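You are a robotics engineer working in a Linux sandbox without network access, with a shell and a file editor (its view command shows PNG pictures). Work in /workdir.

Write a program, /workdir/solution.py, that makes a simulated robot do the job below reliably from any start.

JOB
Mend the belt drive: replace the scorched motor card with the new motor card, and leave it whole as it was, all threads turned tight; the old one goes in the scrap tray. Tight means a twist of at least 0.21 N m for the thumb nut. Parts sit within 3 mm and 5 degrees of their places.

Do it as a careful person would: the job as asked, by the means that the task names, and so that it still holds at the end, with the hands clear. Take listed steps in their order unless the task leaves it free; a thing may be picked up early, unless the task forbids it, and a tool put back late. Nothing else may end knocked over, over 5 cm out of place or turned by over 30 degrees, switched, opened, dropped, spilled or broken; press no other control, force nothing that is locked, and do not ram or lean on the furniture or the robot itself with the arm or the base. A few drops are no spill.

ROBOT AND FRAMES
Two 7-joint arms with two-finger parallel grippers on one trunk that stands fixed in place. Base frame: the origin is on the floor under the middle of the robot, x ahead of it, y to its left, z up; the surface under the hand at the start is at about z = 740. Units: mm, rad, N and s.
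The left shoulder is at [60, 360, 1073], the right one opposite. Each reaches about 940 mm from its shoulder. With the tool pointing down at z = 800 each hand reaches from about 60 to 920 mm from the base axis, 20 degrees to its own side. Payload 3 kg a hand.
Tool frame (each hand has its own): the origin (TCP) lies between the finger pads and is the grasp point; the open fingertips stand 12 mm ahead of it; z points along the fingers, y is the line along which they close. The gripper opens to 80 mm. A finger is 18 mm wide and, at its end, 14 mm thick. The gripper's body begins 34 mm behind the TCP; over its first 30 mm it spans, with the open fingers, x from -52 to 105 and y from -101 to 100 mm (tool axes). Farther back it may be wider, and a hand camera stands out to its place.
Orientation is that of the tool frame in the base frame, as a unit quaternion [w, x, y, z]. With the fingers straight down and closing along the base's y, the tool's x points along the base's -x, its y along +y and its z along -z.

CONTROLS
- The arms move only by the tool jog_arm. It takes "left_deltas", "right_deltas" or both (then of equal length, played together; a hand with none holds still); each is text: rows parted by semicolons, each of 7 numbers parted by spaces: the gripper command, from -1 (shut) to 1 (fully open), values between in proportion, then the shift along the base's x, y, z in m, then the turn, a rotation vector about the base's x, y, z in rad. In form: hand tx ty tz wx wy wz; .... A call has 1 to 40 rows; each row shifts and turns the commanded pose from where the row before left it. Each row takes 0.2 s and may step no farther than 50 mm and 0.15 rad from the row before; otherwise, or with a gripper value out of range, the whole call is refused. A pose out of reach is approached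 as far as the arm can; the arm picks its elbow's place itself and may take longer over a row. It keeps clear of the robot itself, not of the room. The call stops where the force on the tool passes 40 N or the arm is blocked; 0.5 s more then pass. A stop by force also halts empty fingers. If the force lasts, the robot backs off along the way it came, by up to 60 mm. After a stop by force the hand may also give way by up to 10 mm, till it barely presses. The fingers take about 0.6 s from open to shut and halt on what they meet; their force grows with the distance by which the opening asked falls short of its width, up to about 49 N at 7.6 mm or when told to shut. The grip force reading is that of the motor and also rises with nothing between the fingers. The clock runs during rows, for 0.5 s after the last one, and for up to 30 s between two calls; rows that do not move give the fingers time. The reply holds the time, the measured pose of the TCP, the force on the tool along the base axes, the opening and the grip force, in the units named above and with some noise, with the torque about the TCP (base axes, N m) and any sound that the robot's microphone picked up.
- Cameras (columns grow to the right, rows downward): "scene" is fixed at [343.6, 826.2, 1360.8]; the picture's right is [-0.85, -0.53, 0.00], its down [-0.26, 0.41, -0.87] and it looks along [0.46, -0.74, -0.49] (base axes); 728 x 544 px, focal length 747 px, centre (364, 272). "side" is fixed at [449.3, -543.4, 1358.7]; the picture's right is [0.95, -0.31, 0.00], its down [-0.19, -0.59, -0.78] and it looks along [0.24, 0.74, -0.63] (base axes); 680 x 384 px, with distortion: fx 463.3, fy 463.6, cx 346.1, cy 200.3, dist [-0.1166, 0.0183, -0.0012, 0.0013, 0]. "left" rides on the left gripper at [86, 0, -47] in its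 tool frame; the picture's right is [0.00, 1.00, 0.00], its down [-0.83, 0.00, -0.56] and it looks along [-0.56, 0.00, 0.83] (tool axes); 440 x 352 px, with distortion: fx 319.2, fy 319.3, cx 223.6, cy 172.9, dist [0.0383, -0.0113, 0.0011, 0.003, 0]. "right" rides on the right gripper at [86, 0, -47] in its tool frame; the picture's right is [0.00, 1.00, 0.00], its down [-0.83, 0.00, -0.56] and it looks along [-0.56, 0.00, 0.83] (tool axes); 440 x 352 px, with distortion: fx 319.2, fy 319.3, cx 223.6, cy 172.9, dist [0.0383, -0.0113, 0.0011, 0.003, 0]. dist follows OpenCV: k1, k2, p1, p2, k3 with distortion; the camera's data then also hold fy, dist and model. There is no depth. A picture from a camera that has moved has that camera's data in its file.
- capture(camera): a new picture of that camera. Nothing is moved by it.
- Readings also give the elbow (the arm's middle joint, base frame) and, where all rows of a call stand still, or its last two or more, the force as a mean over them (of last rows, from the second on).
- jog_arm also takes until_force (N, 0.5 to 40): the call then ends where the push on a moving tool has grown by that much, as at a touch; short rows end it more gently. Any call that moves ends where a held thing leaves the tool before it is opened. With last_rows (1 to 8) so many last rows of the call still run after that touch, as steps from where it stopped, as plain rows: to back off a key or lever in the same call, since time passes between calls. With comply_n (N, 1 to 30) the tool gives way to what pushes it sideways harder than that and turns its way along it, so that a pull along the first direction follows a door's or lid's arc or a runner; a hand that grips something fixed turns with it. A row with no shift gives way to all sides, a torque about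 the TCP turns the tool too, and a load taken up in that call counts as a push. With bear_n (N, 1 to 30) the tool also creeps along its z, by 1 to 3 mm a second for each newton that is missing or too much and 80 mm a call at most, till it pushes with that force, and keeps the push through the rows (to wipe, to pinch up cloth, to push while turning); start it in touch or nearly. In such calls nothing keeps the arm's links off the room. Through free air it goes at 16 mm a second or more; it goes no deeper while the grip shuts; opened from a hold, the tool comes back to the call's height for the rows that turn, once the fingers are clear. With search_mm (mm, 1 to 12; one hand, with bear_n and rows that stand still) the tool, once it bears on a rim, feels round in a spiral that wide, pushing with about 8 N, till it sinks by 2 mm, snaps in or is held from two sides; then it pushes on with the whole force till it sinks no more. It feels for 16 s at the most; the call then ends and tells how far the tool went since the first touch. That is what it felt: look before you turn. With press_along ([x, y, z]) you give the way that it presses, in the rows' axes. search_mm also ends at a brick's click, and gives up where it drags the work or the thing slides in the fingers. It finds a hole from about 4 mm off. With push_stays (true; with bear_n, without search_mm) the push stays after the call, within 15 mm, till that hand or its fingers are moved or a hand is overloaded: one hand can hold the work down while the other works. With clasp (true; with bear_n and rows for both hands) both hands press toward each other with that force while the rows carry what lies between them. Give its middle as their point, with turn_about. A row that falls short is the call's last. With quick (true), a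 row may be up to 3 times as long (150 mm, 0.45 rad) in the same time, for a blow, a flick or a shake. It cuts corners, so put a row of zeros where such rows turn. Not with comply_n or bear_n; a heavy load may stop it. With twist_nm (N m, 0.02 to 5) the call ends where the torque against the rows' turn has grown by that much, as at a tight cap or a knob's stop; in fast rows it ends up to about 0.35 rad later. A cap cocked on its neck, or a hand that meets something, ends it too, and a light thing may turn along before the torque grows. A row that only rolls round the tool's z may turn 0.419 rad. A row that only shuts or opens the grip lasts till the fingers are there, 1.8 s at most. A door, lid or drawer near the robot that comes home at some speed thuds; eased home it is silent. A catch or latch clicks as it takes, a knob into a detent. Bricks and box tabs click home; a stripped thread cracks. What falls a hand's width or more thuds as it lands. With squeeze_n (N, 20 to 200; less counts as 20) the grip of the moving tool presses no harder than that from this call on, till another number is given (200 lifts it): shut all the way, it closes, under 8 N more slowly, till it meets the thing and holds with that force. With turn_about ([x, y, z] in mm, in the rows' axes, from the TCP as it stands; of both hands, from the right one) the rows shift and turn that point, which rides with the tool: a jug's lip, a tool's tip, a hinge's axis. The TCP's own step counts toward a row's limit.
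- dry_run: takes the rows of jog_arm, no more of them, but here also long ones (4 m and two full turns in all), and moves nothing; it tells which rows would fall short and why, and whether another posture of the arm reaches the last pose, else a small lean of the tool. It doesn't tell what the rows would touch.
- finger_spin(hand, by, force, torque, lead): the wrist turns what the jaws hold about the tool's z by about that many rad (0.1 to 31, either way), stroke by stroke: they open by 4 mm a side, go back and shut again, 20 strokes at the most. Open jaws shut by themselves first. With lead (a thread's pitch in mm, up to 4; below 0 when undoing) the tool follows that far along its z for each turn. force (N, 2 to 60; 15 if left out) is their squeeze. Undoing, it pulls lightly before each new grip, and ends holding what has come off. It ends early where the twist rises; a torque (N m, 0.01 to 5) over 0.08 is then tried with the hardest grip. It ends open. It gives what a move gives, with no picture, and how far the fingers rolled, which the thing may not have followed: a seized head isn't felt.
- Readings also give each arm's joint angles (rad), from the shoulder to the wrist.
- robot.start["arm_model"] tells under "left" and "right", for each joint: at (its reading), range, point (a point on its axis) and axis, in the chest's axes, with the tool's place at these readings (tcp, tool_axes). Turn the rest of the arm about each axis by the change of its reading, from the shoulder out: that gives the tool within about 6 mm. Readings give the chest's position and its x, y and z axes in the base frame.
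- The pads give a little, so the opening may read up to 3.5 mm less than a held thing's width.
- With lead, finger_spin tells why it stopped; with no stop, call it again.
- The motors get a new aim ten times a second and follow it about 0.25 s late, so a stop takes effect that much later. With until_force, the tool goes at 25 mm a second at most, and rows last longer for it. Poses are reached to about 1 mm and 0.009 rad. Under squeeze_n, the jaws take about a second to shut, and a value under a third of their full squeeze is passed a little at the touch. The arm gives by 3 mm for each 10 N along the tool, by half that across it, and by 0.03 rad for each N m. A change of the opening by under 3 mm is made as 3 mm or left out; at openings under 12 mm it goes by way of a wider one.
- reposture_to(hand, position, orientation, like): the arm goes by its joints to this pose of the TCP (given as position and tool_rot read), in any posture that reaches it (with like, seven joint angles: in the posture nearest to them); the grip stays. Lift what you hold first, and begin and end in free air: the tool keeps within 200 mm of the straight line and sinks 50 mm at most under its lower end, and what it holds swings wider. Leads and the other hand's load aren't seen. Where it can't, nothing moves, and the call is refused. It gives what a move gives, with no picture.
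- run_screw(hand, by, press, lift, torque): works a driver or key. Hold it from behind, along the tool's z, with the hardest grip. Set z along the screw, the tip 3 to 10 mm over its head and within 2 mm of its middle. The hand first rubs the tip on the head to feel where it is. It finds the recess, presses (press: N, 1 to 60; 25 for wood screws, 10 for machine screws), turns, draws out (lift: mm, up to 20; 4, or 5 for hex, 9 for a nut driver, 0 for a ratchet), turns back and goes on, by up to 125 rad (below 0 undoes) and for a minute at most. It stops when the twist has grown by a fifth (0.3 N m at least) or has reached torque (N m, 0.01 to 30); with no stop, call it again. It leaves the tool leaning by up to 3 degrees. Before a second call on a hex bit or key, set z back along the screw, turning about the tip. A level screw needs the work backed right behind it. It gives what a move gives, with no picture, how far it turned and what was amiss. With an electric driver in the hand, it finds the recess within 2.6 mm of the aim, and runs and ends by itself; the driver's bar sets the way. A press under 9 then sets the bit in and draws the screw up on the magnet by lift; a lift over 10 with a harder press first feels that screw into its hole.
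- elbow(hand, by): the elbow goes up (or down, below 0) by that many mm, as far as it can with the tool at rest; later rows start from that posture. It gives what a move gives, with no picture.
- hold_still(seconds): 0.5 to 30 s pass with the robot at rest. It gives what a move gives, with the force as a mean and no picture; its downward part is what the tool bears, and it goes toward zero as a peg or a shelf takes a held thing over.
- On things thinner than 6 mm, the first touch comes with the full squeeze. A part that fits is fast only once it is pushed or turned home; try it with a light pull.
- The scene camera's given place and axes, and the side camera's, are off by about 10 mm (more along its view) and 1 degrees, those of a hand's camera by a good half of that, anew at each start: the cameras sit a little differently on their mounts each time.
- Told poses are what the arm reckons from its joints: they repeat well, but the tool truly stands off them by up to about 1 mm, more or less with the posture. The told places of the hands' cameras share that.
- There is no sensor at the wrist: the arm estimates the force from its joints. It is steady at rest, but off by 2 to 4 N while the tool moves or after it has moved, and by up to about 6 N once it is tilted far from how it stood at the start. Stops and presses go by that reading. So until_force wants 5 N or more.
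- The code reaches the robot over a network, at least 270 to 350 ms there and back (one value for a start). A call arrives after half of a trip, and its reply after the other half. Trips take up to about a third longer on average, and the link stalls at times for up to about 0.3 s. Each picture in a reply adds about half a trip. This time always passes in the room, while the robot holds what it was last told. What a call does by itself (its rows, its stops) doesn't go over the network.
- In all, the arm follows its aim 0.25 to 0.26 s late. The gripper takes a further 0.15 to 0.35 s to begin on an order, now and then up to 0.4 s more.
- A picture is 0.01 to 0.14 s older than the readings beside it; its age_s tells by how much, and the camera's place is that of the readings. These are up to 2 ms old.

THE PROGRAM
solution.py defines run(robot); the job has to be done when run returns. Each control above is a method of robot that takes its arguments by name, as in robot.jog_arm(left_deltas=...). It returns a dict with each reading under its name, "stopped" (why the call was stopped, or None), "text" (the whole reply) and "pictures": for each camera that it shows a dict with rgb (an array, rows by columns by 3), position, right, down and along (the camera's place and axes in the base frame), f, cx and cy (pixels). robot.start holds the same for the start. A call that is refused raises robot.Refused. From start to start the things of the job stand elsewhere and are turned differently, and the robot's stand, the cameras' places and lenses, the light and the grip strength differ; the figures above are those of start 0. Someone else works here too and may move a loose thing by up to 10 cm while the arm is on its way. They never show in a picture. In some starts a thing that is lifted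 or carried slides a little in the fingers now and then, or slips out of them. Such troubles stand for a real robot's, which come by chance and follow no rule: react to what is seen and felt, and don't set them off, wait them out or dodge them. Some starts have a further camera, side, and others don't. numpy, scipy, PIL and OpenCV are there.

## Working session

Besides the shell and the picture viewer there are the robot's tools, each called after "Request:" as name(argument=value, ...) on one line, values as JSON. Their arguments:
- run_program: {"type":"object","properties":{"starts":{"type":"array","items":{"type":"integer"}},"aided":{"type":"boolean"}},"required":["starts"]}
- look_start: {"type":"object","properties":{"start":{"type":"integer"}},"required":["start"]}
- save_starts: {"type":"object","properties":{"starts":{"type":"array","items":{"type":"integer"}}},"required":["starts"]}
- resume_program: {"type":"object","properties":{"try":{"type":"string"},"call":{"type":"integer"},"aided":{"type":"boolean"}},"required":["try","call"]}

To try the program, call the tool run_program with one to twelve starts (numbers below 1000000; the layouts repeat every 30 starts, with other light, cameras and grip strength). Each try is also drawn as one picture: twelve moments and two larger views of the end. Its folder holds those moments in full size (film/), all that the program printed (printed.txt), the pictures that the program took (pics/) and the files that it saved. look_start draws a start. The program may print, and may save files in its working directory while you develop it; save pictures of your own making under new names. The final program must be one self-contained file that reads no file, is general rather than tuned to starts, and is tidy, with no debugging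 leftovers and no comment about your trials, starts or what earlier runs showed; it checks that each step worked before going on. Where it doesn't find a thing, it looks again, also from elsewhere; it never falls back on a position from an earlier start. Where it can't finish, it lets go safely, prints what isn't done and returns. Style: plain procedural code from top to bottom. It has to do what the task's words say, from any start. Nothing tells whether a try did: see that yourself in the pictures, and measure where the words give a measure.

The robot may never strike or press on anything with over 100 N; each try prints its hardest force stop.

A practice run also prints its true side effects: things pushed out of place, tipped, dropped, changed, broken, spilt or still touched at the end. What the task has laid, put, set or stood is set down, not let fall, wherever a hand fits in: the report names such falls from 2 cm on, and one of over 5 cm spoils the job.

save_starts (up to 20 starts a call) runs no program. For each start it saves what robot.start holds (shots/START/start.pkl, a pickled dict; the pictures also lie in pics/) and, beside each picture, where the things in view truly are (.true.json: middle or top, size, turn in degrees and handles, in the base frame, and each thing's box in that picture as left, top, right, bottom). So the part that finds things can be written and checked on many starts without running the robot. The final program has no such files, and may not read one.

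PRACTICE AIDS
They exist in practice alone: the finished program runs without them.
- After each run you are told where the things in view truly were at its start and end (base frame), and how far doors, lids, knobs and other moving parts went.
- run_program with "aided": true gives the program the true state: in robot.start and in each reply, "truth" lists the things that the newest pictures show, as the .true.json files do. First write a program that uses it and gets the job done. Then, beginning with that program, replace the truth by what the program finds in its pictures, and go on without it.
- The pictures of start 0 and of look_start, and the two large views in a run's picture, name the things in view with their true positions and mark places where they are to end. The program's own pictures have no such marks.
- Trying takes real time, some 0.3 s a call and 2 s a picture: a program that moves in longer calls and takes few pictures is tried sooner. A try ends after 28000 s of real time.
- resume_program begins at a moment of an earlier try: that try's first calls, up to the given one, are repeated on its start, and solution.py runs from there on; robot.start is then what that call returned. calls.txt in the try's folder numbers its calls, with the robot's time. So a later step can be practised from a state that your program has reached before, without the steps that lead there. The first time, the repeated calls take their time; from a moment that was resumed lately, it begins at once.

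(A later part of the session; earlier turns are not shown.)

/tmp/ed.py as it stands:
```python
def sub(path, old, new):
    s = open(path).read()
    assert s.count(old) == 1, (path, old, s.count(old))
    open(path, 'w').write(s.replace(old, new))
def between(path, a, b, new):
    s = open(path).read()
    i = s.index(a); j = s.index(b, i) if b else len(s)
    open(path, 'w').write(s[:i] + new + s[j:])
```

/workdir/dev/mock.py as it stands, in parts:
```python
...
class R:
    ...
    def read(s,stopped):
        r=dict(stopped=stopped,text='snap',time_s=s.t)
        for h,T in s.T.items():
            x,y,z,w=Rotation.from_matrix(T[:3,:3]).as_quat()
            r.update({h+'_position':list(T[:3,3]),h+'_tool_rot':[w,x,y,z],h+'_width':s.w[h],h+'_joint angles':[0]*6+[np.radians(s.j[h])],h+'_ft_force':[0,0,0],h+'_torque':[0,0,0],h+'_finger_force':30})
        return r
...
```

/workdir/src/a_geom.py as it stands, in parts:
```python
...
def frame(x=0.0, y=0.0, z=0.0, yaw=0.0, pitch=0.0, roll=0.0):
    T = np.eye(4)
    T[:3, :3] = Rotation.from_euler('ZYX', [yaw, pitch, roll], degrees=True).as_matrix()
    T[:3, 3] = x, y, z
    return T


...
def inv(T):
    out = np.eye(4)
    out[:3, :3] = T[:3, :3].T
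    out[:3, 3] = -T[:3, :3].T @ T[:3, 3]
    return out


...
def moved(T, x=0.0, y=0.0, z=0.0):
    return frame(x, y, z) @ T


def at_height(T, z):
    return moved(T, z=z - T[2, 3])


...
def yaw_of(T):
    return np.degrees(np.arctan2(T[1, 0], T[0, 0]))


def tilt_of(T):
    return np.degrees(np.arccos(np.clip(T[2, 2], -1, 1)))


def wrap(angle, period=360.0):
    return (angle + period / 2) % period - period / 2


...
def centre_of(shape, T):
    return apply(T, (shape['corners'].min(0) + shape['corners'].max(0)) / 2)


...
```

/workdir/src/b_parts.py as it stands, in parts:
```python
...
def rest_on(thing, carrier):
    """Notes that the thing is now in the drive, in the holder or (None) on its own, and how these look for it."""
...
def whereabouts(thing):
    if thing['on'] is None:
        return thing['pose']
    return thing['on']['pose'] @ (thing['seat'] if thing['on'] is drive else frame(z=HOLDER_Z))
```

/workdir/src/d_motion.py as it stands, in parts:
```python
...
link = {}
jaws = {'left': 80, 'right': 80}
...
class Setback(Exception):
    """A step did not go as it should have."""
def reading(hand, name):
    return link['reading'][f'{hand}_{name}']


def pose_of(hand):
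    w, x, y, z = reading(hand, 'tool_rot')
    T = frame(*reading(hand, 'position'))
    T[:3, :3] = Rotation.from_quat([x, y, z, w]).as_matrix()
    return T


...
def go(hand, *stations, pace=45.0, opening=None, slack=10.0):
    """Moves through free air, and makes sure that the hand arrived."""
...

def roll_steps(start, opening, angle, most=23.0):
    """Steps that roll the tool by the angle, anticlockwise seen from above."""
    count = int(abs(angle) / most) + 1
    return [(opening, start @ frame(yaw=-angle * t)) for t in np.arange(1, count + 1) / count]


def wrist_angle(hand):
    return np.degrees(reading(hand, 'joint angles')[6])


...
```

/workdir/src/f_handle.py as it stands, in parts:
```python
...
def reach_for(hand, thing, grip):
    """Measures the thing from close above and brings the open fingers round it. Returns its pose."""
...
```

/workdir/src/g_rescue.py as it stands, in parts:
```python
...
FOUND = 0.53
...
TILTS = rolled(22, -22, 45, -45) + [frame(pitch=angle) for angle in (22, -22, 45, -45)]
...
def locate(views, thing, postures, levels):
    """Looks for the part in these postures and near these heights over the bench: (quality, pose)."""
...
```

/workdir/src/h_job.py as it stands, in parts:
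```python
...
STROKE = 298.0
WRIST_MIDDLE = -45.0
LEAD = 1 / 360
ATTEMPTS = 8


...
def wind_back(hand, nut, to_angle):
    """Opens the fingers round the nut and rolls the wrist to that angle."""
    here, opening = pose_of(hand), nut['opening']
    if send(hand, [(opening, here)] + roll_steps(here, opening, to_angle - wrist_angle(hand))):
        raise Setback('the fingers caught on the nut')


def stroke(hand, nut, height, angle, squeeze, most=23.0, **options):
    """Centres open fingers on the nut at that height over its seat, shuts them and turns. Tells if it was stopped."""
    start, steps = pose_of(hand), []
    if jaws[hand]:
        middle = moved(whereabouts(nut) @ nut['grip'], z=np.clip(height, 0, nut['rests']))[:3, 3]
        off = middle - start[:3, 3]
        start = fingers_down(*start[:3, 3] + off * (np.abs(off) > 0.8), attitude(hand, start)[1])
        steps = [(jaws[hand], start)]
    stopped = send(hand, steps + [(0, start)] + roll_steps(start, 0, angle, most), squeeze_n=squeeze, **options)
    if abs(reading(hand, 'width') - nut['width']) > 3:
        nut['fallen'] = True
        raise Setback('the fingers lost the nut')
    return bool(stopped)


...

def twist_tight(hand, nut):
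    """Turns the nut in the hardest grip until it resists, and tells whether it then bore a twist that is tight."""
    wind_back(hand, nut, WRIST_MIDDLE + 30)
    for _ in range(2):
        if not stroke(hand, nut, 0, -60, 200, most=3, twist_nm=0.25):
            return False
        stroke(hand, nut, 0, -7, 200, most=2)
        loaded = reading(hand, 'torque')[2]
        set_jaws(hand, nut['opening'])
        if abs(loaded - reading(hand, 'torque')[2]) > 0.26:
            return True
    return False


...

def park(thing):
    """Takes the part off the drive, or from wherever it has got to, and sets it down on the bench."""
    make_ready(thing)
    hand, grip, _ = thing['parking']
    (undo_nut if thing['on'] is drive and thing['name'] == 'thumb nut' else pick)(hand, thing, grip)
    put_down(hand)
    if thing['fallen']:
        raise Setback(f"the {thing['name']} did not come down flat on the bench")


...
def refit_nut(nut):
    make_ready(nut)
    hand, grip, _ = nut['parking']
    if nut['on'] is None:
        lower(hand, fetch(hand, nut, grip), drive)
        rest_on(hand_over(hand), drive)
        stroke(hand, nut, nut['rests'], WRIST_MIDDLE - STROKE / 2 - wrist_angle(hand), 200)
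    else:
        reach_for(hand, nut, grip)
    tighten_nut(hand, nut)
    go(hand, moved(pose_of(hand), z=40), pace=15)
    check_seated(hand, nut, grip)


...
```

```bash
cd /workdir; cat src/g_rescue.py
```

```text
# ---------------------------------------------------------------- parts that have been moved or have fallen

FOUND = 0.53
LEANS = (0, 15, -15, 30, -23, 42)
TILTS = rolled(22, -22, 45, -45) + [frame(pitch=angle) for angle in (22, -22, 45, -45)]


def overlaps_twin(thing, T):
    """Whether the part, at T, would lie inside another one of its colours."""
    for twin in CASING + [old_card, new_card]:
        if twin is not thing and twin['colours'] == thing['colours'] and not twin['fallen']:
            point = apply(inv(whereabouts(twin)), centre_of(thing['shape'], T))
            if any((s['normals'] @ point < s['offsets'] + 4).all() for s in twin['shape']['solids']):
                return True
    return False


def confirm(views, view, shape, T):
    """Tests a pose found in one view against the others, on the bench and along the line of sight: (quality, pose)."""
    def alike(T):
        return np.array([max(likeness(v, shape, T)[0], 0) for v in views])

    ray = camera(view)[:3, 3] - centre_of(shape, T)
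    raised = max((moved(T, *ray * rise / ray[2]) for rise in range(-36, 37, 6)), key=lambda S: alike(S).sum())
    seeing = [v for v, score in zip(views, alike(raised)) if score > 0.2]
    if len(seeing) < min(2, len(views)):
        return 0.0, T
    fits = [(*fit_free(seeing, shape, raised, (10, 10, 10, 15, 15, 15)), 0.0)]
    if lowest(shape, T) < TABLE + 1 and lowest(shape, raised) < TABLE + 13:
        fits.append((*fit_resting(seeing, shape, T), 0.06))
    return max(((np.sqrt(edges * np.sort(alike(S))[-len(seeing):].mean()) + bonus, S) for S, edges, bonus in fits
                if lowest(shape, S) > TABLE - 2.5), key=lambda scored: scored[0], default=(0.0, T))


def locate(views, thing, postures, levels):
    """Looks for the part in these postures and near these heights over the bench: (quality, pose)."""
    shape, found = thing['all_round'], [(0.0, thing['pose'])]
    size = np.sort(np.ptp(shape['corners'], axis=0))
    for view, level in product(views, levels):
        patches = blobs(view, thing['colours'], TABLE + level + size[0] / 2, 0.3 * size[0] * size[1], 2 * size @ size)
        places = [(point, 30) for point in patches[:5]] + [(middle_of(thing), 110)] * (len(views) > 1)
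        for (point, radius), posture in product(places, postures):
            yaws = range(0, 180 if 1 < tilt_of(posture) < 179 else thing['period'], 15)
            guesses = [laid_at(shape, frame(yaw=yaw) @ posture, *point[:2], TABLE + level) for yaw in yaws]
            T, quality = search(view, shape, guesses, radius, keep=1)
            if quality > 0.3:
                quality, T = confirm(views, view, shape, T)
                found.append((quality + 0.04 * (tilt_of(T) > 60), T))  # a part on its side shows more to bear out
        found = [(quality, T) for quality, T in found if not quality or not overlaps_twin(thing, T)]
        if max(quality for quality, _ in found) > 0.85:
            break
    return max(found, key=lambda scored: scored[0])


def nearer_hand(thing):
    """The hand that is nearer to the thing; one that is out already is let off a little."""
    return min(SIDE, key=lambda hand: np.linalg.norm(middle_of(thing) - shoulder(hand))
               - 150 * (gap(pose_of(hand), idle_pose(hand))[0] > 30))


def look_round(thing):
    """Looks for the part from three sides round where it was last. Notes how it lies, and if it is in its seat."""
    hand = nearer_hand(thing)
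    views = [view_from(hand, viewpoint(hand, middle_of(thing), 320, turn * SIDE[hand])) for turn in (0, 70, -70)]
    quality, T = locate(views, thing, thing['postures'], (0, 60, 120))
    if quality < 0.7:
        quality, T = max((quality, T), locate(views, thing, TILTS, (0, 60, 120)), key=lambda scored: scored[0])
    if quality < FOUND:
        return False
    turn = yaw_of(thing['pose']) - yaw_of(T)
    thing.update(pose=T @ frame(yaw=turn - wrap(turn, thing['period'])), fallen=False)
    for carrier in [drive, holder] if thing is new_card else [drive]:
        off = inv(whereabouts(dict(thing, on=carrier))) @ thing['pose']
        if np.hypot(*off[:2, 3]) < 3 and abs(off[2, 3] - thing['rests'] / 2) < 3 + thing['rests'] / 2 and tilt_of(off) < 5:
            if abs(wrap(yaw_of(off), thing['period'])) < 8:
                rest_on(thing, carrier)
    return True


def find_part(thing):
    """Makes sure of where a loose part is, if need be by searching the whole bench."""
    hand = nearer_hand(thing)
    if not thing['fallen'] and recognise(view_from(hand, viewpoint(hand, middle_of(thing), 270)), thing):
        return
    if look_round(thing):
        return
    for eye, station in SECOND_SURVEY + SURVEY:
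        quality, T = locate([view_from(eye, station)], thing, thing['postures'], [0])
        if quality > FOUND:
            thing['pose'] = frame(*centre_of(thing['shape'], T)[:2], TABLE, yaw_of(thing['pose']))
            if look_round(thing):
                return
    raise Setback(f"the {thing['name']} is not to be seen")


def surroundings(thing):
    """The heights round the part: as they are, for the fingers, and widened, for the hand."""
    heights = relief(standing(*on_bench(thing)))
    return heights, grown(heights, 8)


def fingers_caught(T, opening, heights):
    """How many points of the open fingers would meet something on their way down to T."""
    pair = [box(0, side * (opening / 2 + 7), 18, 14, -30, 12, DARK) for side in (-1, 1)]
    points = apply(T, lattice(pair, 6))
    return (points[:, 2] - TABLE < heights[cells(points)]).sum()


def untried(thing, T):
    return all(gap(T, barred)[0] > 8 or gap(T, barred)[1] > 20 for barred in thing['barred'])


def plan_grip(thing, T, room):
    """A hand and a grip that suit the part as it stands at T and also suit its seat, or None."""
    if tilt_of(T) > 2 or T[2, 3] > TABLE + 2 or 'parking' not in thing:
        return None
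    for hand, grip in [thing['parking'][:2], *product(thing['hands'], grips(thing))]:
        if (spare_reach(hand, drive['pose'] @ thing['seat'] @ grip) > 5 and hand_fits(hand, T @ grip, room[1], 8)
                and not fingers_caught(T @ grip, thing['opening'], room[0]) and untried(thing, T @ grip)):
            return hand, grip
    return None


def pinches(thing, T, room):
    """Ways to take the part, lying at T, by a handle: hand, grip, width and the turn about its own axis in use."""
    found, floor = [], lowest(thing['all_round'], T) + 2
    for yaw, (point, axis, width), sign in product(range(0, 360, thing['period']), thing['handles'], (1, -1)):
        S = T @ frame(yaw=yaw)
        point, across = apply(S, point), sign * S[:3, :3] @ axis
        if abs(across[2]) > 0.6:
            continue
        heading, roll = np.degrees([np.arctan2(-across[0], across[1]), np.arcsin(across[2])])
        for lean in LEANS:
            P = frame(yaw=heading, roll=roll) @ fingers_down(pitch=lean)
            P = moved(P, *point[:2], max(point[2] - 8, floor) - apply(P, fingers(width)['corners'])[:, 2].min())
            hands = [hand for hand in SIDE if hand_fits(hand, P, room[1], 8)]
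            if hands and untried(thing, P) and not fingers_caught(P, width + 4, room[0]):
                cost = fingers_caught(P, width + 14, room[0]) + abs(lean) / 50 + abs(roll) / 20 + gap(P, T)[0] / 100
                found += [(cost, hand, inv(T) @ P, width, yaw) for hand in hands]
    return [pinch[1:] for pinch in sorted(found, key=lambda pinch: pinch[0])]


def vacancies(thing, room, roomy=False):
    """Free spots on the bench: the part's own place and those near it, or else the ones with most room round them."""
    reserved = [(t['shape']['solids'], t['parking'][2]) for t in CASING
                if t['on'] and t is not thing and new_card['on'] is not drive]
    free = (grown(~bare, 12) == 0) & (grown(relief(standing(*on_bench(thing)) + reserved), 12) == 0)
    own, places = thing['parking'][2] if 'parking' in thing else thing['pose'], GRID[::6, ::6].reshape(-1, 3)
    cost = np.linalg.norm(places - own[:3, 3], axis=1)
    if roomy:
        cost = 0.1 * cost + np.abs(places[:, 0] - 620) / 2 - np.minimum(distance_to(room[0] > 0)[cells(places)], 170)
    length, width, height = np.ptp(thing['shape']['corners'], axis=0)
    floor = [box(0, 0, length + 16, max(width, height) + 16, 0, 1, OTHER)]
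    spots = list(islice(free_poses(floor, places[np.argsort(cost)], free, range(-180, 180, 45)), 0, 1800, 3))
    own_is_free = 'parking' in thing and not room[0][footprint(thing['shape']['solids'], own)].any()
    return [own] + spots if own_is_free and not roomy else spots


def layings(hand, shape, grip, T, spots, room, drop=0):
    """The spots on which the hand can lay down its load, held as in T, each with the pose that goes with it."""
    if hand_clear(laid_at(shape, T, 0, 0, TABLE + drop) @ grip, np.zeros(bare.shape)):
        for spot in spots:
            target = laid_at(shape, spot @ T, *spot[:2, 3], spot[2, 3] + drop)
            if hand_fits(hand, target @ grip, room[1], 12):
                yield spot, target


def rescues(thing, T, posture, spots, room):
    """Ways to bring the part from T into the posture: hand, grip, width, where it is let go and where it then lies.

    Where the hand cannot lean far enough, a low part is let go a little short of its posture and tips into it.
    """
    shape, choices = thing['all_round'], pinches(thing, T, room)
    low = np.ptp(apply(posture, shape['corners'])[:, 2]) < 30
    for short, drop in [(0, 0)] + [(10, 0), (18, 0), (12, 9), (20, 9)] * int(low):
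        for hand, grip, width, yaw in choices:
            S = posture @ frame(yaw=-yaw) if tilt_of(posture) else posture
            lean = attitude(hand, S @ grip)[0]
            angle = np.linalg.norm(lean)
            if short <= angle < 66 + short and abs((S @ grip)[2, 1]) < 0.3:
                ways = layings(hand, shape, grip, turned(S, -lean * short / max(angle, 1)), spots, room, drop)
                for spot, target in islice(ways, 30):
                    yield hand, grip, width, target, laid_at(shape, spot @ S, *spot[:3, 3])


def last_moves(thing, T, spots, room):
    """Moves from T that stand the part ready on the bench, or bring the scorched card into the tray."""
    if thing is old_card:
        return rescues(thing, T, thing['postures'][1], [tray['pose'] @ frame(z=4, yaw=a) for a in (0, 180)], room)
    return (way for way in rescues(thing, T, frame(), spots, room) if plan_grip(thing, way[-1], room))


def first_move(thing, T, spots, room, more):
    """A move from T after which so many more, by way of other postures, end with one of the last moves."""
    if not more:
        return next(last_moves(thing, T, spots, room), None)
    steady = thing['postures'][1:] if thing['shape']['solids'] is CARD else thing['postures']
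    ways = (way for posture in steady for way in islice(rescues(thing, T, posture, spots, room), 8))
    return next((way for way in ways if first_move(thing, way[-1], spots, room, more - 1)), None)


def plan_rescue(thing, room):
    spots = vacancies(thing, room, roomy=tilt_of(thing['pose']) > 50)
    return next(filter(None, (first_move(thing, thing['pose'], spots, room, more) for more in range(3))), None)


def rescue(thing, hand, grip, width, target):
    """Takes the part where it lies, by this grip, and lets it go at the target."""
    goal = thing['pose'] @ grip
    travel(hand, hover(hand, goal))
    descend(hand, thing, goal, width + (6 if fingers_caught(goal, width + 12, surroundings(thing)[0]) else 12))
    thing['fallen'] = True
    grasp(hand, thing, grip, thing['pose'], width)
    lift(hand, 20 if thing['pose'][2, 3] < TABLE + 30 else 60)
    put(hand, target)


def presses(thing, room):
    """Hands and tool frames with the shut fingertips on top of the part, the most central and upright ones first."""
    shape, T = thing['all_round'], thing['pose']
    top, size = apply(T, shape['corners'])[:, 2].max(), np.ptp(shape['corners'], axis=0)
    offsets = [0 * X] + [T[:3, :3] @ (axis * size / 3) for axis in (X, -X, Y, -Y, Z, -Z) if abs(T[2, :3] @ axis) < 0.5]
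    frames = (fingers_down(*(middle_of(thing) + offset)[:2], top, yaw, lean) @ frame(9 * np.sign(lean), 0, -12)
              for offset, lean, yaw in product(offsets, LEANS, range(0, 360, 15)))
    return [(hand, P) for P in frames for hand in SIDE if hand_fits(hand, P, room[1]) and untried(thing, P)]


def plan_drag(thing, room):
    """A hand, its press on the part, and a shift along the bench that brings the part into the open."""
    T, solids = thing['pose'], thing['all_round']['solids']
    outline, own = apply(T, lattice(solids[:1], 6)), footprint(solids, T)
    free = own | ((room[0] == 0) & ((grown(~bare, 8) == 0) | (grown(own, 12) > 0)))
    space, choices = distance_to(room[0] > 45), presses(thing, room)
    shifts = [apply(frame(yaw=a), length * X) for length in (50, 90, 130) for a in range(0, 360, 20)]
    shifts.sort(key=lambda s: 0.3 * np.linalg.norm(s) + 0.3 * s[0] - min(space[cells(middle_of(thing) + s)], 130))
    for shift in shifts:
        if free[cells(outline + np.linspace(0, 1, 12)[:, None, None] * shift)].all():
            for hand, P in choices if pinches(thing, moved(T, *shift), room) else []:
                way = [moved(P, *t * shift) for t in (1, 0.5, 0)]
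                if all(hand_fits(hand, S, room[1]) and not fingers_caught(S, 0, room[0]) for S in way):
                    return hand, P, shift
    return None


def drag(thing, hand, start, shift):
    """Presses the shut fingertips on the part's top and slides it along the bench."""
    travel(hand, hover(hand, start), 0)
    go(hand, moved(start, z=15), pace=20)
    thing['fallen'] = True
    thing['barred'].append(start)
    if feel(hand, -20, pace=1.6):
        send(hand, route(hand, [moved(pose_of(hand), *shift)], 6), bear_n=8, press_along=[0, 0, -1])
        thing['pose'] = moved(thing['pose'], *shift)
    go(hand, moved(pose_of(hand), z=40), pace=15)


def make_ready(thing):
    """Sees to it that a loose part is where the job can go on with it, and notes the hand and grip for it there."""
    if thing['on'] and thing['fallen']:
        look_over(nearer_hand(drive), drive)
        thing['pose'] = whereabouts(thing)
        rest_on(thing, None)
    for _ in range(6):
        if thing['on'] is None:
            find_part(thing)
        if thing['on']:
            return
        room = surroundings(thing)
        choice = plan_grip(thing, thing['pose'], room)
        if choice:
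            thing['parking'] = *choice, thing['parking'][2]
            return
        if way := plan_rescue(thing, room):
            rescue(thing, *way[:4])
        elif way := plan_drag(thing, room):
            drag(thing, *way)
        else:
            break
    thing.update(fallen=True, barred=[])
    raise Setback(f"the {thing['name']} cannot be taken where it lies")


def put_down(hand):
    """Sets the load down on its own place on the bench, or else on the nearest free one."""
    thing, grasp = held[hand]['thing'], held[hand]['grasp']
    room, T = surroundings(thing), pose_of(hand) @ grasp if thing['fallen'] else frame()
    for _, target in layings(hand, thing['all_round'], inv(grasp), T, vacancies(thing, room), room):
        if thing['fallen'] or plan_grip(thing, target, room):
            return put(hand, target)
    raise Setback(f"there is no room to put the {thing['name']} down")
```

```bash
cd /workdir; cp -r src dev/src_bak6; cat > /tmp/p1.py <<'EOF'
exec(open('/tmp/ed.py').read())
between('src/h_job.py', 'def twist_tight(', 'def park(', '''def run_down(hand, nut):
    """Runs a nut that has just been set on its stud nearly down, in a grip too light to harm the thread."""
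    height, squeeze = nut['rests'], 200
    for _ in range(8):
        before = wrist_angle(hand)
        angle = min(before - WRIST_MIDDLE + STROKE / 2, (height - 0.45) / LEAD)
        stopped = stroke(hand, nut, height, -angle, squeeze, twist_nm=0.6)
        height, squeeze = height - (before - wrist_angle(hand)) * LEAD, 20
        if stopped or height < 0.6:
            break
        wind_back(hand, nut, WRIST_MIDDLE + STROKE / 2)
    wind_back(hand, nut, WRIST_MIDDLE)


def tighten_nut(hand, nut):
    """Turns the nut in the hardest grip until it has twice in a row stood the twist without turning on."""
    height, stops = (whereabouts(nut) @ nut['grip'])[2, 3] + 1.5, 0
    for _ in range(10):
        if not stops:
            go(hand, at_height(pose_of(hand), height), pace=5, opening=nut['opening'])
        link['reading'] = link['robot'].finger_spin(hand=hand, by=8, force=60, torque=TIGHT, lead=LEAD * 360)
        jaws[hand] = reading(hand, 'width')
        stops = stops + 1 if link['reading']['stopped'] else 0
        if stops > 1 and abs(link['reading']['fingers rolled']) < 0.3:
            return go(hand, moved(pose_of(hand), z=40), pace=15, opening=nut['opening'])
    raise Setback('the thumb nut does not come tight')


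''')
sub('src/h_job.py', '''        stroke(hand, nut, nut['rests'], WRIST_MIDDLE - STROKE / 2 - wrist_angle(hand), 200)
    else:
        reach_for(hand, nut, grip)
    tighten_nut(hand, nut)
    go(hand, moved(pose_of(hand), z=40), pace=15)
''', '''        run_down(hand, nut)
    else:
        reach_for(hand, nut, grip)
        wind_back(hand, nut, WRIST_MIDDLE)
    tighten_nut(hand, nut)
''')
sub('src/h_job.py', 'LEAD = 1 / 360\n', 'LEAD = 1 / 360\nTIGHT = 0.3\n')
sub('src/h_job.py', "def stroke(hand, nut, height, angle, squeeze, most=23.0, **options):", "def stroke(hand, nut, height, angle, squeeze, **options):")
sub('src/h_job.py', "roll_steps(start, 0, angle, most)", "roll_steps(start, 0, angle)")
sub('src/d_motion.py', "def roll_steps(start, opening, angle, most=23.0):", "def roll_steps(start, opening, angle):")
sub('src/d_motion.py', "int(abs(angle) / most) + 1", "int(abs(angle) / 23) + 1")
sub('src/g_rescue.py', '''        quality, T = max((quality, T), locate(views, thing, TILTS, (0, 60, 120)), key=lambda scored: scored[0])
''', '''        better, leaning = locate(views, thing, TILTS, (0, 60, 120))
        if better > max(quality + 0.06 * (quality > FOUND), FOUND):
            quality, T = better, leaning
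''')
between('src/g_rescue.py', "        off = inv(whereabouts(dict(thing, on=carrier))) @ thing['pose']", "    return True\n\n\ndef find_part", '''        if sits_at(thing, whereabouts(dict(thing, on=carrier))):
            rest_on(thing, carrier)
''')
sub('src/g_rescue.py', 'def look_round(thing):', '''def sits_at(thing, seat):
    """Whether the part is in that seat. A nut whose middle is over its stud can only be on it."""
    off, play = inv(seat) @ thing['pose'], 3 + 2 * thing['glossy']
    shift = centre_of(thing['shape'], off) - centre_of(thing['shape'], frame(z=thing['rests'] / 2))
    square = tilt_of(off) < 5 and abs(wrap(yaw_of(off), thing['period'])) < 8
    return np.hypot(*shift[:2]) < play and abs(shift[2]) < play + thing['rests'] / 2 and (square or thing['glossy'])


def look_round(thing):''')
EOF
python /tmp/p1.py; cat dev/e11.py; cat dev/wrap.py
```

```text
def _run(robot):
    _restore(robot, '022_start43/state04.pkl')
    for nut in nuts:
      hand, grip, _ = nut['parking']
      reach_for(hand, nut, grip)
      def yaw():
        photograph(hand)
        n = [t for t in _L['truth'] if 'nut' in t['name']]; p = pose_of(hand)[:3, 3]
        n = min(n, key=lambda t: np.linalg.norm(np.array(t['centre']) - p)) if n else {}
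        d = [t for t in _L['truth'] if 'chassis' in t['name']]
        return n.get('yaw'), n.get('centre'), d and d[0]['yaw']
      def spin(**k):
        t = _L['t']; r = link['reading'] = link['robot'].finger_spin(hand=hand, lead=1.0, **k)
        ex = [l for l in r['text'].split('\n') if not l.startswith(('left_', 'right_', 'time_s', 'chest'))]
        _log('XX spin', k, '%.0fs' % (_L['t'] - t), ex, {a: b for a, b in r.items() if a not in ('text', 'truth', 'pictures') and not a.startswith(('left_', 'right_', 'chest', 'time'))}, r['left_position'], 'j%.0f' % wrist_angle(hand), yaw())
      for loose, torque, force in ((280, 0.33, 20), (100, 0.33, 20), (200, 0.3, 60), (150, 0.6, 20)):
        wind_back(hand, nut, WRIST_MIDDLE - 140); stroke(hand, nut, 0, loose, 200); wind_back(hand, nut, WRIST_MIDDLE); _log('XX loose', yaw())
        for k in range(3): spin(by=8, force=force, torque=torque)


# ---- development wrapper (not part of the final program)
import pickle as _pk, time as _time, sys as _sys, traceback as _tb
np.set_printoptions(precision=2, suppress=True, linewidth=220)
_L = dict(n=0, t0=_time.time(), file=None, truth=[], calls=0, goal={}, t=0)
def _log(*a):
    if _L['file'] is None: _L['file'] = open('log.txt', 'w')
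    print(*a, file=_L['file'], flush=True)
def _show(T):
    if T is None: return 'None'
    e = Rotation.from_matrix(T[:3, :3]).as_euler('ZYX', degrees=True)
    return '(%.1f %.1f %.1f|%.1f %.1f %.1f)' % (*T[:3, 3], *e)
def _who(k=2):
    f = _sys._getframe(k); out = []
    while f and len(out) < 5:
        if not f.f_code.co_name.startswith(('_', '<')) and f.f_code.co_name not in ('send', 'run', 'call', 'photograph', 'persist', 'view_from') and f.f_globals is globals(): out.append(f.f_code.co_name)
        f = f.f_back
    return '<'.join(out[:3])
def _state():
    return dict(things=[dict({k: v for k, v in t.items() if k in ('pose', 'home', 'parking', 'name', 'drawn', 'fallen', 'barred')}, on=t['on'] and t['on']['name']) for t in THINGS],
                mount=dict(mount_error), calibrated=dict(calibrated), jaws=dict(jaws),
                held={h: v and dict(v, thing=[t is v['thing'] for t in THINGS].index(True)) for h, v in held.items()})
class _Robot:
    def __init__(s, r): s.r = r; s.start = r.start; s.Refused = r.Refused
    def __getattr__(s, name):
        def call(**kw):
            try: r = getattr(s.r, name)(**kw)
            except s.Refused as e: _log('REFUSED', name, e, _who()); raise
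            _L['calls'] += 1
            if name == 'capture':
                _L['n'] += 1; h = kw['camera']
                _pk.dump(dict(pic=r['pictures'][h], hand=h, truth=r.get('truth'), who=_who(), opening=link['reading'].get(h + '_width'), state=_state()), open('p%03d.pkl' % _L['n'], 'wb'))
                _L['truth'] = r.get('truth') or []
                _log('#%d PIC %d %s' % (_L['calls'], _L['n'], h), _who())
            elif 'time_s' in r:
                h = kw.get('hand') or ('left' if 'left_deltas' in kw else 'right')
                ex = [l[:150].replace('the force on the tool changed by as much as was asked', 'FORCE').replace("; the commanded pose now lies on the row's line", '') for l in r['text'].split('\n') if not l.startswith(('left_', 'right_', 'time_s', 'chest', 'stops so')) and 'joints allow' not in l]
                link['reading'] = r; _L['t'] = r['time_s']
                P = pose_of(h); lean, yaw = attitude(h, P); G = _L['goal'].get(h, P)
                _log('#%d %.0f/%.0f %s %s' % (_L['calls'], r['time_s'], _time.time() - _L['t0'], h[0], _who()), r[h + '_position'], 'y%.0f l%.0f' % (yaw, np.linalg.norm(lean)),
                     'e %.1f %.1f %.1f|%.1f %.1f %.1f' % (*(P - G)[:3, 3], *turn_between(G, P)), 'F %.0f %.0f %.0f' % tuple(r[h + '_ft_force']), 'Tz', r[h + '_torque'][2], 'w', r[h + '_width'], r[h + '_finger_force'],
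                     'j%.0f %.0f %.0f %.0f' % tuple(np.degrees(r[h + '_joint angles'])[[0, 1, 2, 6]]), ex or '')
            return r
        return call
def _truth(*names):
    for t in _L['truth']:
        if not names or any(n in t['name'] for n in names): _log('     TRUE', t['name'], t.get('centre', t.get('top')), t.get('yaw'), t.get('tilt'), t.get('foot_top_z'))
def _spy(name, after=None, before=None):
    f = globals()[name]
    def _g(*a, **k):
        if before: before(*a, **k)
        r = f(*a, **k)
        if after: after(r, *a, **k)
        return r
    _g.__name__ = name
    globals()[name] = _g
_TN = {'drive': 'chassis', 'card holder': 'holder', 'scrap tray': 'scrap', 'scorched card': 'scorched', 'new card': 'motor card', 'air filter': 'filter', 'fan plate': 'plate', 'card comb': 'comb', 'thumb nut': 'nut', 'cover': 'cover'}
def _setgoal(hand, steps, **k): _L['goal'][hand] = steps[-1][1]
_spy('send', before=_setgoal)
def _fit_after(r, *a, **k): _L['fit'] = r; _L.setdefault('fits', []).append(r)
_spy('fit', _fit_after)
def _like_after(r, *a, **k): _L['like'] = r
_spy('likeness', _like_after)
def _rec(r, view, thing):
    _log('   recognise', thing['name'], r, _show(thing['pose']), 'edge %.2f like %.2f share %.2f' % (_L['fit'][1], *_L['like'])); _truth(_TN[thing['name']])
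_spy('recognise', _rec)
_spy('seek', lambda r, v, t: _log('   seek', t['name'], r, _show(t['pose'])))
def _mg(r, hand):
    _log('   grasp', held[hand]['thing']['name'], held[hand]['slide'], ['%.2f' % f[1] for f in _L['fits'][-4:]], _show(pose_of(hand) @ held[hand]['grasp'])); _truth(_TN[held[hand]['thing']['name']])
_spy('measure_grasp', _mg)
_spy('grasp', lambda r, h, t, g, T, w: _log('   took', t['name'], _show(T), held[h]['slide']))
_spy('calibrate', lambda r, v, *a: _log('   calibrate', _show(mount_error[v[0]['hand']]), _show(r[0]), '%.2f' % r[1]))
def _cs(r, h, t, g): _log('   seated', t['name'], r, _L['fit'][0], '%.2f' % _L['fit'][1]); _truth(_TN[t['name']])
_spy('check_seated', _cs)
_spy('locate', lambda r, v, t, p, l: (_log('   locate', t['name'], len(v), len(p), '%.2f' % r[0], _show(r[1])), _truth(_TN[t['name']])))
_spy('descend', lambda r, h, t, g, o: t['on'] is None and _log('   close-up', t['name'], '%.2f %.2f' % _L['like']))
_spy('plan_rescue', lambda r, t, room: _log('   rescue', t['name'], r and (r[0], 'pinch', _show(t['pose'] @ r[1]), r[2], 'target', _show(r[3]), 'tool', _show(r[3] @ r[1]))))
_spy('plan_work_spot', lambda r: _log('   work spot', _show(r)))
def _step(step, *a):
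    _L['step'] = _L.get('step', -1) + 1
    _log('==== STEP %d %s %s t=%.0f call=%d' % (_L['step'], step.__name__, a[0]['name'] if a and isinstance(a[0], dict) else '', _L['t'], _L['calls']))
    _pk.dump(dict(_state(), bare=bare, strange=strange, call=_L['calls']), open('state%02d.pkl' % _L['step'], 'wb'))
_spy('persist', before=_step)
_print = print
def print(*a, **k):
    _print(*a, **k)
    if 'file' not in k: _log('!!!!', *a)
_run = run
def run(robot):
    try: _run(_Robot(robot))
    except Exception: _log(_tb.format_exc()); raise
    finally: _print('sim %.0f real %.0f calls %d pics %d' % (_L['t'], _time.time() - _L['t0'], _L['calls'], _L['n']))
def _apply_state(S):
    byname = {t['name']: t for t in THINGS}
    for t, d in zip(THINGS, S['things']):
        t.update({k: v for k, v in d.items() if k != 'on'}); t['on'] = d['on'] and byname[d['on']]
    rest_on(cover, cover['on']); mount_error.update(S['mount']); calibrated.update(S['calibrated']); jaws.update(S['jaws'])
    for h, v in S['held'].items(): held[h] = v and dict(dict(width=THINGS[v['thing']]['width']), **dict(v, thing=THINGS[v['thing']]))
    if 'bare' in S: bare[:], strange[:] = S['bare'], S['strange']
def _restore(robot, path):
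    link.update(robot=robot, reading=robot.start); S = _pk.load(open('/workdir/runs/' + path, 'rb')); _apply_state(S); _L['calls'] = S.get('call', 0)
_spy('plan_drag', lambda r, t, room: _log('   drag', t['name'], r and (r[0], _show(r[1]), r[2])))
```

```bash
cd /workdir; cat src/e_plan.py
```

```text
# ---------------------------------------------------------------- a map of the bench, and plans made on it

CELL = 4.0
GRID = np.stack(np.meshgrid(np.arange(380, 1200, CELL), np.arange(-660, 900, CELL), TABLE, indexing='ij'), -1)[:, :, 0]
bare, strange = np.zeros((2, *GRID.shape[:2]), bool)


def cells(points):
    at = np.round((points[..., :2] - GRID[0, 0, :2]) / CELL).astype(int)
    return np.clip(at[..., 0], 0, bare.shape[0] - 1), np.clip(at[..., 1], 0, bare.shape[1] - 1)


def grown(image, margin):
    size = 2 * int(round(margin / CELL)) + 1
    return cv2.dilate(image.astype(np.float32), cv2.getStructuringElement(cv2.MORPH_ELLIPSE, (size, size)))


def chart(view, things):
    """Notes where the picture shows the bare bench, and where it shows something other than these things."""
    seen = apply(inv(camera(view)), GRID)
    uv = pixels(view, seen)
    ok = open_to_view(view, uv, 3) & (seen[..., 2] > 50)
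    known = np.any([render(view, t['shape'], inv(camera(view)) @ t['pose']) < 255 for t in things], 0)
    known = cv2.dilate(known.astype(np.uint8), np.ones((21, 21), np.uint8)) > 0
    column, row = np.round(uv[ok]).astype(int).T
    green = view['colours'][row, column] == GREEN
    bare[ok] |= green
    strange[ok] |= ~green & ~known[row, column]
    for t in things:
        bare[grown(footprint(t['shape']['solids'], t['pose']), 16) > 0] = True


def distance_to(mask):
    return cv2.distanceTransform((~mask).astype(np.uint8), cv2.DIST_L2, 3) * CELL


def footprint(solids, T):
    mask = np.zeros(bare.shape, np.uint8)
    rows, columns = cells(apply(T, np.concatenate([s['corners'] for s in solids])))
    return cv2.fillConvexPoly(mask, cv2.convexHull(np.c_[columns, rows].astype(np.int32)), 1) > 0


def relief(placed):
    """Heights over the bench with these (solids, pose) on it. Off its edges, what is not known rises steeply."""
    (front, right), (_, left) = np.percentile(GRID[bare][::7, :2], (0.3, 99.7), axis=0)
    x, y = GRID[..., 0], GRID[..., 1]
    unknown = strange & ~bare & (x > front + 40) & (np.abs(y - right + 35) > 55) & (np.abs(y - left - 35) > 55)
    heights = np.minimum(np.cumsum(unknown, 0) * 3 * CELL, 270) * unknown
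    for solids, T in placed:
        for s in solids:
            heights = np.maximum(heights, footprint([s], T) * (apply(T, s['corners'])[:, 2].max() - TABLE))
    return heights


def lattice(solids, spacing=14.0):
    """Points that fill the solids' boxes."""
    boxes = [(s['corners'].min(0), s['corners'].max(0)) for s in solids]
    axes = [[np.linspace(a, b, int((b - a) / spacing) + 2) for a, b in zip(*ends)] for ends in boxes]
    return np.concatenate([np.stack(np.meshgrid(*a), -1).reshape(-1, 3) for a in axes])


def fingers(opening):
    return box(0, 0, 18, opening + 28, -12, 12, DARK)


HAND_POINTS = lattice(HAND)
FOREARM = np.array(list(product(range(-40, 250, 20), range(-60, 131, 20))))


def above(points, heights):
    return (points[:, 2] - TABLE > heights[cells(points)] + 5).all()


def hand_clear(T, heights):
    return above(apply(T, HAND_POINTS), heights)


def hand_fits(hand, T, heights, spare=4.0):
    """Whether the arm reaches T with the hand, the wrist and the forearm clear of everything."""
    if spare_reach(hand, T) <= spare or not hand_clear(T, heights):
        return False
    behind = T[:3, 3] - 207 * T[:3, 2]
    hinge = unit(np.cross(T[:3, 2], shoulder(hand) - behind))
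    wrist = behind + 88 * np.cross(hinge, T[:3, 2])
    return above(wrist - 56 * Z + FOREARM @ [unit(shoulder(hand) - wrist), hinge], heights)


def on_bench(but=None):
    return [t for t in THINGS if t['on'] is None and t is not but and t is not old_card]


def standing(*things):
    return [(t['shape']['solids'], t['pose']) for t in things]


def grips(thing):
    return [thing['grip'], frame(yaw=180) @ thing['grip']]


def between(A, B, t):
    return frame(*(1 - t) * A[:3, 3] + t * B[:3, 3], yaw_of(A) + t * wrap(yaw_of(B) - yaw_of(A)))


def plan_carry(start, end, others):
    """Stations along which the drive passes, just above the bench, without meeting anything."""
    blocked = (grown(relief(others), 8) > 0) & ~(grown(footprint(BASE, start) | footprint(BASE, end), 4) > 0)
    outline = lattice([box(0, 0, 180, 122, 0, 0, LIGHT)], 8)
    (x0, y0), (x1, y1) = start[:2, 3], end[:2, 3]
    ways = [[]] + [[frame(x + back, y, TABLE, yaw_of(T))] for back in (0, -40)
                   for x, y in ((x1, y0), (x0, y1), ((x0 + x1) / 2, (y0 + y1) / 2)) for T in (start, end)]
    for way in ways:
        stations = [start] + way + [end]
        poses = [between(A, B, t) for A, B in zip(stations, stations[1:]) for t in np.linspace(0, 1, 15)]
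        if not any(blocked[cells(apply(T, outline))].any() for T in poses):
            return stations[1:]
    return None


def plan_laying(hand, grasp, heights):
    """The tool frame at which the held card leans with its foot on the tray's floor, and how far it slants."""
    choices = product((0, 8, 16, 24), (25, 32, 18), (0, 12, -12), (0, 15, -15), (0, 180), (0, 180), (1, -1))
    for slant, lean, skew, along, side, flip, sign in choices:
        if (skew and along) or (sign < 0 and not slant):
            continue
        lift = 4 + 68.5 * np.sin(np.radians(slant))
        foot = tray['pose'] @ frame(yaw=side + skew) @ frame(along, 33, lift, roll=lean)
        T = foot @ frame(yaw=flip, pitch=sign * slant) @ inv(grasp)
        if hand_fits(hand, T, heights) and hand_clear(T @ frame(z=-30), heights):
            return T, slant
    return None, 90


def plan_scrapping(W):
    """The hand and grip that take the old card from the drive at W to the tray, with the laying and its slant."""
    heights = grown(relief([(CLOSED, W)] + standing(holder)), 16)
    plans = [(hand, grip, *plan_laying(hand, inv(grip), heights)) for hand, grip in zip(SIDE, grips(old_card))
             if spare_reach(hand, W @ old_card['seat'] @ grip) > 15]
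    return min(plans, key=lambda plan: plan[3])


def pinch_on_tab():
    """A grip on the ends of the new card's tab, in the holder's frame, leaning only as far as the reach asks."""
    pinches = []
    for back, skew, lean in product((2, 5, 8), (0, 7, -7), range(20, 56, 5)):
        corner = 12 * np.cos(np.radians(lean)) + 9 * np.sin(np.radians(lean))
        pinches.append(fingers_down(0, -back, HOLDER_Z + 60.5 + corner, 90 + skew, -lean))
    return max(pinches, key=lambda pinch: min(spare_reach('left', holder['pose'] @ pinch), 7))


def card_within_reach(H, heights, spare):
    return any(hand_fits('left', H @ frame(z=HOLDER_Z) @ grip, heights, spare) for grip in grips(new_card))


def plan_fetch(heights):
    """Where the holder has to stand for the new card to be taken from above."""
    H, pinch = holder['pose'], pinch_on_tab()
    if card_within_reach(H, heights, 8):
        return H
    outline = lattice(HOLDER[:1], 8)
    toward = wrap(bearing('left', H[:3, 3]) - yaw_of(H) - 90)
    headings = sorted((-15, -8, 0, 8, 15), key=lambda a: abs(a - toward))
    for distance, heading in product(range(30, 190, 10), headings):
        T = H @ frame(yaw=heading) @ frame(y=-distance) @ frame(yaw=-heading)
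        if (card_within_reach(T, heights, 18) and not heights[cells(apply(T, outline))].any()
                and hand_clear(T @ pinch, heights) and hand_clear(H @ pinch, heights)):
            return T
    return None


def plan_push(home, heights):
    """Tool frames between which the open fingertips push the empty holder as near to home as the arm reaches."""
    H, pushes = holder['pose'], []
    leans = [(90, -lean) for lean in (0, 12, 20)] + [(-90, lean) for lean in (12, 20)]
    for skew, (yaw, pitch) in product((0, 8, -8), leans):
        sine, cosine = abs(np.sin(np.radians(pitch))), np.cos(np.radians(pitch))
        pusher = frame(yaw=skew) @ fingers_down(0, -24 - 12 * sine - 9 * cosine, 2.5 + 12 * cosine + 9 * sine, yaw, pitch)
        start = H @ frame(y=-16) @ pusher
        for share in np.arange(1, 0.15, -0.05):
            end = between(H, home, share) @ pusher
            if hand_fits('left', start, heights) and hand_fits('left', end, heights):
                pushes.append((share, start, end))
                break
    return max(pushes, key=lambda push: push[0], default=(0, None, None))[1:]


def fill_bench(W, fetched, laying, margin, spread):
    """For each part a hand, a grip that also suits its seat in the drive at W, and a place on the bare bench."""
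    placed, plans = [(CLOSED, W), (holder['shape']['solids'], fetched)] + standing(tray), []
    shadow = [dict(corners=apply(laying, s['corners']) * [1, 1, 0] + [0, 0, TABLE + 1]) for s in HAND]
    elbow_room = [([cylinder(0, 0, 120, 0, 1, OTHER)], fetched), (shadow, np.eye(4))]
    ground = grown(~bare, 12) == 0
    places = GRID[::3, ::3][ground[::3, ::3]]
    for thing in PARKING_ORDER:
        heights = relief(placed + elbow_room if thing is cover else placed)
        cost = spread * np.abs(places[:, 1] - W[1, 3])
        if thing is cover or thing is plate:
            cost += places[:, 0]
        else:  # small parts lie back from the edge, with room for the hand all round them
            cost += np.abs(places[:, 0] - W[0, 3] - 10) - 2 * np.minimum(distance_to(heights > 90)[cells(places)], 180)
        free, heights = ground & (grown(heights, margin) == 0), grown(heights, 14)
        choices = [(hand, grip) for hand, grip in product(thing['hands'], grips(thing))
                   if spare_reach(hand, W @ thing['seat'] @ grip) > 10]
        options = ((hand, grip, T) for T in free_poses(floor_space(thing), places[np.argsort(cost)], free)
                   for hand, grip in choices if hand_fits(hand, T @ grip, heights, 25))
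        plans.append(next(options, None))
        if plans[-1] is None:
            return None
        placed.append((thing['shape']['solids'] + floor_space(thing), plans[-1][2]))
    return plans


def plan_parking(W, fetched, laying, margins):
    """Fills the bench from the drive outward, or else from its ends inward, with the widest margin that fits."""
    tries = (fill_bench(W, fetched, laying, margin, spread) for margin in margins for spread in (0.3, -0.3))
    return next(filter(None, tries), None)


def floor_space(thing):
    """What the thing and the open fingers round it cover, as a low slab."""
    corners = np.r_[thing['shape']['corners'], apply(thing['grip'], fingers(thing['opening'])['corners'])]
    low, high = corners.min(0)[:2], corners.max(0)[:2]
    return [box(*(low + high) / 2, *(high - low), 0, 1, OTHER)]


def free_poses(solids, places, free, yaws=(-90, 0, -45, -135, 180, 45)):
    outline, places = lattice(solids, 10), places[free[cells(places)]]
    fits = [free[cells(places[:, None] + apply(frame(yaw=yaw), outline))].all(1) for yaw in yaws]
    return (frame(*places[i], yaws[k]) for i, k in np.argwhere(np.transpose(fits)))


def plan_work_spot():
    """A place for the drive within easy reach that leaves room for all the rest of the job."""
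    ground = (grown(~bare, 12) == 0) & (grown(relief(standing(holder, tray)), 20) == 0)
    outline = lattice(BASE, 8)
    spots = []
    for y, yaw in product(range(-80, 300, 20), (-90, -70, -110)):
        row = (frame(x, y, TABLE, yaw) for x in range(560, 780, 8))
        spots += islice((W for W in row if ground[cells(apply(W, outline))].all()), 0, 9, 4)
    spots = [W for W in spots if all(spare_reach('left', W @ t['seat'] @ t['grip']) > 15 for t in nuts + [new_card])]
    spots.sort(key=lambda W: W[0, 3] + 0.3 * abs(W[1, 3] - 40) + 2 * abs(yaw_of(W) + 90))
    best, least_slant = None, 90
    for margin in (16, 10):
        for W in spots:
            fetched = plan_fetch(grown(relief([(CLOSED, W)] + standing(tray)), margin))
            if fetched is None or plan_carry(drive['pose'], W, standing(holder, tray)) is None:
                continue
            laying, slant = plan_scrapping(W)[2:]
            if slant < least_slant and plan_parking(W, fetched, laying, [margin]):
                best, least_slant = W, slant
            if least_slant <= 8:
                break
        if best is not None:
            return best
    raise Setback('there is no room on the bench to work on the drive')
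```

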